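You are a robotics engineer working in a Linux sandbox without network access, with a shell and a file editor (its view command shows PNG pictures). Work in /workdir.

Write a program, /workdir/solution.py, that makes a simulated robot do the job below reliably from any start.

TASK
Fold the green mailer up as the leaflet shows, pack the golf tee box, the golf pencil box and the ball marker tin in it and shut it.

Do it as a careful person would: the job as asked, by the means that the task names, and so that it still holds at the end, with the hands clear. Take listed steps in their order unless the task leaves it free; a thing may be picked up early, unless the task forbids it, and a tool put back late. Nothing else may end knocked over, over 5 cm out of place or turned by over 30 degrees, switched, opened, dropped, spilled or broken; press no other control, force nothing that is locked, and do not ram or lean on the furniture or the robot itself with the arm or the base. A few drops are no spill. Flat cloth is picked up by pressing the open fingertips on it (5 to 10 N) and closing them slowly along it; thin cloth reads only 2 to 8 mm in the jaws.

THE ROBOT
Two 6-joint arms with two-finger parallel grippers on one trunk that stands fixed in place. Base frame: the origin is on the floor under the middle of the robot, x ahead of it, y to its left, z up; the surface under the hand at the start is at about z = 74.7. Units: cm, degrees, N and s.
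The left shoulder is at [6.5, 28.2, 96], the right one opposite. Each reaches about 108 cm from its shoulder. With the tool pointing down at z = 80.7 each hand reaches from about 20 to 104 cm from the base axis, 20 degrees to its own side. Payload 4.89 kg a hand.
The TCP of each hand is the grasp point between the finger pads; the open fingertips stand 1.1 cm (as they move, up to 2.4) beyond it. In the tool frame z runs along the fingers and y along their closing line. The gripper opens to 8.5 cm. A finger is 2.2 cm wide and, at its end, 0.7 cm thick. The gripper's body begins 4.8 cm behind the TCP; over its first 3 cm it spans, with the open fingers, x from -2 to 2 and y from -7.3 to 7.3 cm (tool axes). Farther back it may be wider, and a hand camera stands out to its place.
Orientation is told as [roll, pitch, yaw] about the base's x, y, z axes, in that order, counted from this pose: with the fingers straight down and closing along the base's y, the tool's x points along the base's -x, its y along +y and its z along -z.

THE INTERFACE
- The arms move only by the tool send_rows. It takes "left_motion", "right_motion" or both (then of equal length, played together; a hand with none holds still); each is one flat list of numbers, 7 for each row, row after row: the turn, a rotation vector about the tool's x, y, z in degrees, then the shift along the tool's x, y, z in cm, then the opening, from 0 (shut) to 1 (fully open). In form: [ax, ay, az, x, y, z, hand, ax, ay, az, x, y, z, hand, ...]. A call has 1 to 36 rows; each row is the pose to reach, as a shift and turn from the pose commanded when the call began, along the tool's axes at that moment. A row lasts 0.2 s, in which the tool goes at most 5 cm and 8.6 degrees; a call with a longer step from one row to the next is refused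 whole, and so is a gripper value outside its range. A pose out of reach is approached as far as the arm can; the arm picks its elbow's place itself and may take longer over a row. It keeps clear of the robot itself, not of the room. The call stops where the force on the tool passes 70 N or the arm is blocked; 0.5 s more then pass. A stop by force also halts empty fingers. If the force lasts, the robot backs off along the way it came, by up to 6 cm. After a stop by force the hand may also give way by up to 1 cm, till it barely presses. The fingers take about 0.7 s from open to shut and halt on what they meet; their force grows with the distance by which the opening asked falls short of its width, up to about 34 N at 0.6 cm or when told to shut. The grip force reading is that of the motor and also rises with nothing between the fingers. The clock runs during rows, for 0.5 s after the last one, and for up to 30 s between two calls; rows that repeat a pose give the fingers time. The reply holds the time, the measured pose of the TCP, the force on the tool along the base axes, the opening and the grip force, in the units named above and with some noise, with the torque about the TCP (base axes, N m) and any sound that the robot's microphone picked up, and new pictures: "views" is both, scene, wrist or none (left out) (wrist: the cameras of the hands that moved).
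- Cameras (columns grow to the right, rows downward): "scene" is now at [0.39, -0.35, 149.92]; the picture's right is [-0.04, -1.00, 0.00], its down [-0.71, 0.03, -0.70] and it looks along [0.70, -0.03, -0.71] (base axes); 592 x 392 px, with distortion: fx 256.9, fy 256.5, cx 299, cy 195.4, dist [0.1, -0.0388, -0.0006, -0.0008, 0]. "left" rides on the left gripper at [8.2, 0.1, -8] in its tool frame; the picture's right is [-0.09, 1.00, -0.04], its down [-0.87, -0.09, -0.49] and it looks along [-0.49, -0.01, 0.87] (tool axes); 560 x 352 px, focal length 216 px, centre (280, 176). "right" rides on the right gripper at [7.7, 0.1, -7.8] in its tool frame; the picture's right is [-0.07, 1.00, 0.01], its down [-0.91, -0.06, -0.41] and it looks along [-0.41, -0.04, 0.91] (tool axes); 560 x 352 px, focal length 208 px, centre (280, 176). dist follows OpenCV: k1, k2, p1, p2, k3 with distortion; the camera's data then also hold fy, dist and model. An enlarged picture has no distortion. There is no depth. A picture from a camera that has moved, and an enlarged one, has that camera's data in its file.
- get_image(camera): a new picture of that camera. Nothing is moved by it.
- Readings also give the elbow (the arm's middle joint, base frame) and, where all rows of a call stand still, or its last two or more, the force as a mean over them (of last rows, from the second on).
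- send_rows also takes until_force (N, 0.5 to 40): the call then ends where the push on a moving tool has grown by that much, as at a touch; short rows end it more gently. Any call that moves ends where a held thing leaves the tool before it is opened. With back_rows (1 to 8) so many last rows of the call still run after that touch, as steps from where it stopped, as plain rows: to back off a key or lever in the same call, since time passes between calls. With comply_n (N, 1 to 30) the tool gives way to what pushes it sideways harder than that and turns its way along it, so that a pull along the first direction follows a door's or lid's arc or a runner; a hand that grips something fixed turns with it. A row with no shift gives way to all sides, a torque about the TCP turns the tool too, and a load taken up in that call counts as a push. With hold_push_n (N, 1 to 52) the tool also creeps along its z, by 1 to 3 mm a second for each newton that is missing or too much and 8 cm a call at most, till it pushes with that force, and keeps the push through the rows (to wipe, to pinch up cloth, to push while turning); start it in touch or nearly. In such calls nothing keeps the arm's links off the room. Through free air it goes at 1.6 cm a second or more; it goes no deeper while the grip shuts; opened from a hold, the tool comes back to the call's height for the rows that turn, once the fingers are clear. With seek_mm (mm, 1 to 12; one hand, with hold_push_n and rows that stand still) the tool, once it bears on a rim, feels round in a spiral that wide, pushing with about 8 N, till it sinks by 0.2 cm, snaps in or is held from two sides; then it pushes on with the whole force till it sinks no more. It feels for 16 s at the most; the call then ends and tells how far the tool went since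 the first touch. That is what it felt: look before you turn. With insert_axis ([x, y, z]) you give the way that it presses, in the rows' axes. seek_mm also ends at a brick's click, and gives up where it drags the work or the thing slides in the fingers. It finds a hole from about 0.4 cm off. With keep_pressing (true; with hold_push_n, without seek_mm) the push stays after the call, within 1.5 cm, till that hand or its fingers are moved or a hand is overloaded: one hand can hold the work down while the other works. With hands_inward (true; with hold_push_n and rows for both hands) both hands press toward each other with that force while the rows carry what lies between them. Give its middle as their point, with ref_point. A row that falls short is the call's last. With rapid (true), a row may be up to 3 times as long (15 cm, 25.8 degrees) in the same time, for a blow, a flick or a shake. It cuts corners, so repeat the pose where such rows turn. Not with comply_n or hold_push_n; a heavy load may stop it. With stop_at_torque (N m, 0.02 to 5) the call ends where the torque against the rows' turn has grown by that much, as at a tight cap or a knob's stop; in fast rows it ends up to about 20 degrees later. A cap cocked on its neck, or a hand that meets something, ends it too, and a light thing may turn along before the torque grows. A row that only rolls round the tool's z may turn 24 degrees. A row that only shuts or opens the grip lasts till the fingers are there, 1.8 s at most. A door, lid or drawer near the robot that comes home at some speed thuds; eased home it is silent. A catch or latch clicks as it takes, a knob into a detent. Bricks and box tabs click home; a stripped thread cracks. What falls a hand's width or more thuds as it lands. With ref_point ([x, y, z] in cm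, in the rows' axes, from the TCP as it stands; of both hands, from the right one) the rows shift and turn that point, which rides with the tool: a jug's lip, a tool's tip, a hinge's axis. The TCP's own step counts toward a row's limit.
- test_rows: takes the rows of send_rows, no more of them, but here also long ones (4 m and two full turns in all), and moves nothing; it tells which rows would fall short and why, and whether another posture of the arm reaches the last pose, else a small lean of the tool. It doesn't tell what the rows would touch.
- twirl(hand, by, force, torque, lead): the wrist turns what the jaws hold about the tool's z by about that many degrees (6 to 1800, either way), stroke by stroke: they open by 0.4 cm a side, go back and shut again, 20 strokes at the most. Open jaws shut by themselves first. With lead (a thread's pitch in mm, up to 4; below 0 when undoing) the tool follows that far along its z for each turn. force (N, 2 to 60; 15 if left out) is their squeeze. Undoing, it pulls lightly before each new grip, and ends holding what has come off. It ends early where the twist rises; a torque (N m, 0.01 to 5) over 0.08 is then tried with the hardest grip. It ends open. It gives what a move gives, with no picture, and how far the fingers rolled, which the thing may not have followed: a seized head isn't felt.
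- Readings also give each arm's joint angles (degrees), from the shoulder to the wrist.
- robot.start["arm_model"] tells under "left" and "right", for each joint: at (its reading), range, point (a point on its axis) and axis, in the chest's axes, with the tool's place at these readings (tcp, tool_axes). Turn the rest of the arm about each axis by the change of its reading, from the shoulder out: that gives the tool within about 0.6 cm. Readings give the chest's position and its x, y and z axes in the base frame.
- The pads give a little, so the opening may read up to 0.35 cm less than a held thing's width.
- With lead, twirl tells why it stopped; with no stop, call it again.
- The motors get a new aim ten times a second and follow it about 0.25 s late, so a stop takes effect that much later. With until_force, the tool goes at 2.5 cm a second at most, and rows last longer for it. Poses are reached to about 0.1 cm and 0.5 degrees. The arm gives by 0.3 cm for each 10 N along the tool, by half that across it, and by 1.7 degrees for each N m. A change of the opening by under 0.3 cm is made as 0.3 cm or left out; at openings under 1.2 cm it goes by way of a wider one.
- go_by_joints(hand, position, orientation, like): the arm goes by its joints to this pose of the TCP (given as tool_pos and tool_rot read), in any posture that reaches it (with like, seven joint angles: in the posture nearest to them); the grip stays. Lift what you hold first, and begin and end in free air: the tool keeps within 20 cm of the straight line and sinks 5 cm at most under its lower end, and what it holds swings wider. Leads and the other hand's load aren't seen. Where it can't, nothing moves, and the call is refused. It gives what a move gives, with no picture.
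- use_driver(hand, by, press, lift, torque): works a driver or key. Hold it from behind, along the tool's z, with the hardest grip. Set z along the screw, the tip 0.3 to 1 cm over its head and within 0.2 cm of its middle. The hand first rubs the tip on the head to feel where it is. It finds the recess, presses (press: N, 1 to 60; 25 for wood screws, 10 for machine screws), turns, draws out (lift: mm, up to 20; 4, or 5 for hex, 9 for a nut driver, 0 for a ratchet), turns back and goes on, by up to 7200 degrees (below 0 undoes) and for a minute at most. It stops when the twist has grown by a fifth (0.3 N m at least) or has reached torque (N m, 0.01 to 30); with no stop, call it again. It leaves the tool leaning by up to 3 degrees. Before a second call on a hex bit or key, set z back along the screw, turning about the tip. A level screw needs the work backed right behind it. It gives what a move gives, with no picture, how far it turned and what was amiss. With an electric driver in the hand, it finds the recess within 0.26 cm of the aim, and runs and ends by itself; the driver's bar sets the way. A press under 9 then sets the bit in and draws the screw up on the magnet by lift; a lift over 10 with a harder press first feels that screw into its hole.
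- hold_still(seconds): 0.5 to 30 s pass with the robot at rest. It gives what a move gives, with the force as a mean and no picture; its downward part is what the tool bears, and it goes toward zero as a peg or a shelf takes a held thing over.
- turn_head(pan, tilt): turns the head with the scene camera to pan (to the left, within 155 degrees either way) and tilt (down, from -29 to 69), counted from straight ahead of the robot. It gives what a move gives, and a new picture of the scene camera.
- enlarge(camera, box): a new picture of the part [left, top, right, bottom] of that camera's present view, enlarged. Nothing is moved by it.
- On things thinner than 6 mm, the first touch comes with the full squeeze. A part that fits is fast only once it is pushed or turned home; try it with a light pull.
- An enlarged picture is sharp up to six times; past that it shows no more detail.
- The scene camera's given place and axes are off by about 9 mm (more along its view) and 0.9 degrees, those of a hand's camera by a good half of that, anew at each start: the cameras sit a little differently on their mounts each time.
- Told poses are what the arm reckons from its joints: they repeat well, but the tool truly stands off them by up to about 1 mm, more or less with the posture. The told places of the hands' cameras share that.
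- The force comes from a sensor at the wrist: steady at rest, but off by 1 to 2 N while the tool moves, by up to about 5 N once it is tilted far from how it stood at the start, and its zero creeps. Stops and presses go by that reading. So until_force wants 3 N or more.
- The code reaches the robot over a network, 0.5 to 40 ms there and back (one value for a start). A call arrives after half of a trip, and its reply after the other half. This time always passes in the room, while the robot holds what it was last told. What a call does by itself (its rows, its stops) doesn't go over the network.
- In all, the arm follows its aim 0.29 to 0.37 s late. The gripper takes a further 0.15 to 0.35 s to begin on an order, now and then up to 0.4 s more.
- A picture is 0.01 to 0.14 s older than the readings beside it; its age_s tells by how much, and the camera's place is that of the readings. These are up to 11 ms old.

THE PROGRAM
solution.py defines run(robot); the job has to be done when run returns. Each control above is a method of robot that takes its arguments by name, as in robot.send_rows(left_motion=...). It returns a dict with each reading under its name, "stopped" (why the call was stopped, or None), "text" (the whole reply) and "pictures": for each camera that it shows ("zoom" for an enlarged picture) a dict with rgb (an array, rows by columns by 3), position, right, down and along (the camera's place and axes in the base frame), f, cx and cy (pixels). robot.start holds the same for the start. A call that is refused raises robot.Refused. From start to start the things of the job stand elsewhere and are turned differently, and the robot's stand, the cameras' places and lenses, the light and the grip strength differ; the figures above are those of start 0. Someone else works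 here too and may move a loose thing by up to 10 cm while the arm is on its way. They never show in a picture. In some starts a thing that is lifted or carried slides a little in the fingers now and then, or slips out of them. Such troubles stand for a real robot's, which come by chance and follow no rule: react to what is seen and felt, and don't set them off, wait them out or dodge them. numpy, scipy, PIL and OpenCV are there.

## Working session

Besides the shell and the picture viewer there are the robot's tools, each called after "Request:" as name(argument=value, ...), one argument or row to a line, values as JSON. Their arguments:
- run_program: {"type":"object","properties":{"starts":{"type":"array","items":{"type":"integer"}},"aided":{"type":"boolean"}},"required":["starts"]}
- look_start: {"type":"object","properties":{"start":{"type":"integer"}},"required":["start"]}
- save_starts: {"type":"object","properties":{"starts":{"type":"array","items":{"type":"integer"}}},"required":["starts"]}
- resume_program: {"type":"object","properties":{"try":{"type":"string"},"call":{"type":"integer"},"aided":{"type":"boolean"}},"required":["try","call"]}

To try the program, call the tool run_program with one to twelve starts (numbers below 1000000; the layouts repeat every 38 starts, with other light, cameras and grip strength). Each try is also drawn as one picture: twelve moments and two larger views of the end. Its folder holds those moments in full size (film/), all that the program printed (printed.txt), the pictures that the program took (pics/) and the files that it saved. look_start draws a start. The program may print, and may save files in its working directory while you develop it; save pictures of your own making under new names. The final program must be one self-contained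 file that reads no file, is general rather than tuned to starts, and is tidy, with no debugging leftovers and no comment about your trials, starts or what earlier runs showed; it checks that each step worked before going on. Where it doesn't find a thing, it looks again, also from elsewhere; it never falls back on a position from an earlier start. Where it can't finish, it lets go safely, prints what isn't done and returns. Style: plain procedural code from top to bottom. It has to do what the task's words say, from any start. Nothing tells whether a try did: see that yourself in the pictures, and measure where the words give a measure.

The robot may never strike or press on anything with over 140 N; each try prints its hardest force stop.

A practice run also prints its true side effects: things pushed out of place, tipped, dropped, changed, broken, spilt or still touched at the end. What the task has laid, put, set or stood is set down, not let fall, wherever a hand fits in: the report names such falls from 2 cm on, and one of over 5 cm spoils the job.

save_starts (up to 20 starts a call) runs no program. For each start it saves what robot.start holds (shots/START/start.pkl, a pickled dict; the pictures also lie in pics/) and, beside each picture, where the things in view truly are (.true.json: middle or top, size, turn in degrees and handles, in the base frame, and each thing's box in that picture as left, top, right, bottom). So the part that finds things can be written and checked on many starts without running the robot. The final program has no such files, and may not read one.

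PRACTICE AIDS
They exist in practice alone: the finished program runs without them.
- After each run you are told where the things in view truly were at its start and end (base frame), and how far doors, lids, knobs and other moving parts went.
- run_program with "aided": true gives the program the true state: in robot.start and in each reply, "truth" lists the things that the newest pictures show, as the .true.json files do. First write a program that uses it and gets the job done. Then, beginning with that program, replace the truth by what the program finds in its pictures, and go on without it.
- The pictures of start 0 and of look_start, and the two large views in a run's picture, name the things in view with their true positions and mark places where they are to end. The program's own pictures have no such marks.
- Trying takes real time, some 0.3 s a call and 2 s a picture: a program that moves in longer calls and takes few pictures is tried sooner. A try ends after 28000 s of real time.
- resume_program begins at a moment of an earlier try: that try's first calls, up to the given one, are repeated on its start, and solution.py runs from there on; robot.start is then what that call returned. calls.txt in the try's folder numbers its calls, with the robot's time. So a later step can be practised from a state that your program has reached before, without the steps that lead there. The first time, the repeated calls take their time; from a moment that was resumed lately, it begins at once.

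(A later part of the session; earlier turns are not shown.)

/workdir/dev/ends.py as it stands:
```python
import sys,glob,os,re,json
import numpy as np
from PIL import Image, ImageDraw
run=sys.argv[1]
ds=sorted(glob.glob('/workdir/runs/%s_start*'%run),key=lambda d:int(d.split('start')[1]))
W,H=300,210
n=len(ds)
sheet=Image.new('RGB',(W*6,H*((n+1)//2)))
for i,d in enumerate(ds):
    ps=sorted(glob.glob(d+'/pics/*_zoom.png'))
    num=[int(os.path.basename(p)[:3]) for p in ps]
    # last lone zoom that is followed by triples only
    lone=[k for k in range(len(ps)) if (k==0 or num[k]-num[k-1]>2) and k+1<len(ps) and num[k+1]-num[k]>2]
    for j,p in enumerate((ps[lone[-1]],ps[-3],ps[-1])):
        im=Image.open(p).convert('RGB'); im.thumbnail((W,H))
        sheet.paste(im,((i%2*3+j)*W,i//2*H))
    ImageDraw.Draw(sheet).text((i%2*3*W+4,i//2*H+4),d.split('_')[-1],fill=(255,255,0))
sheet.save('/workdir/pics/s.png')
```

```bash
cd /workdir; python3 dev/ends.py 092; cmp solution.py dev/final_v5.py && cmp solution.py runs/092_start951595/solution.py && echo same
```

```text
same
```

View /workdir/pics/s.png

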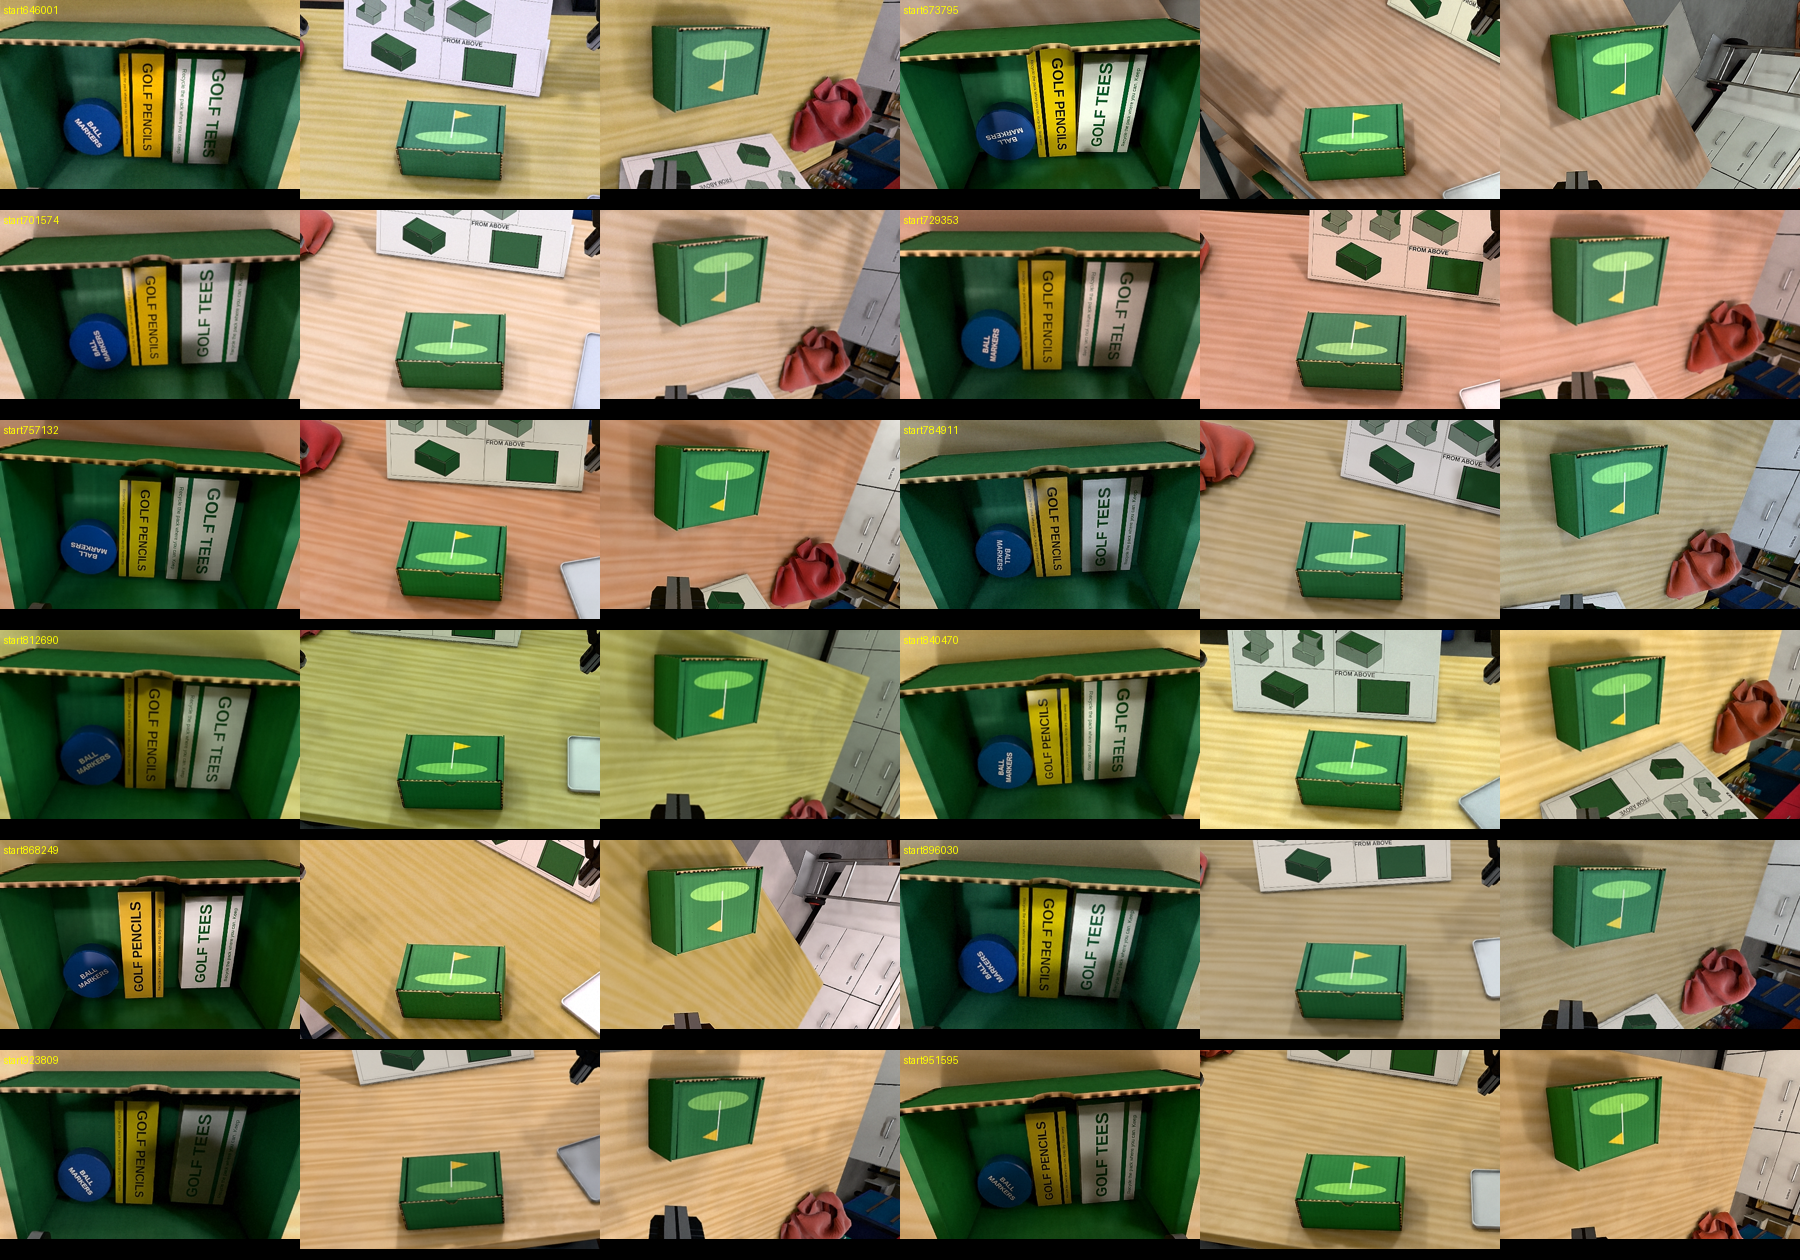

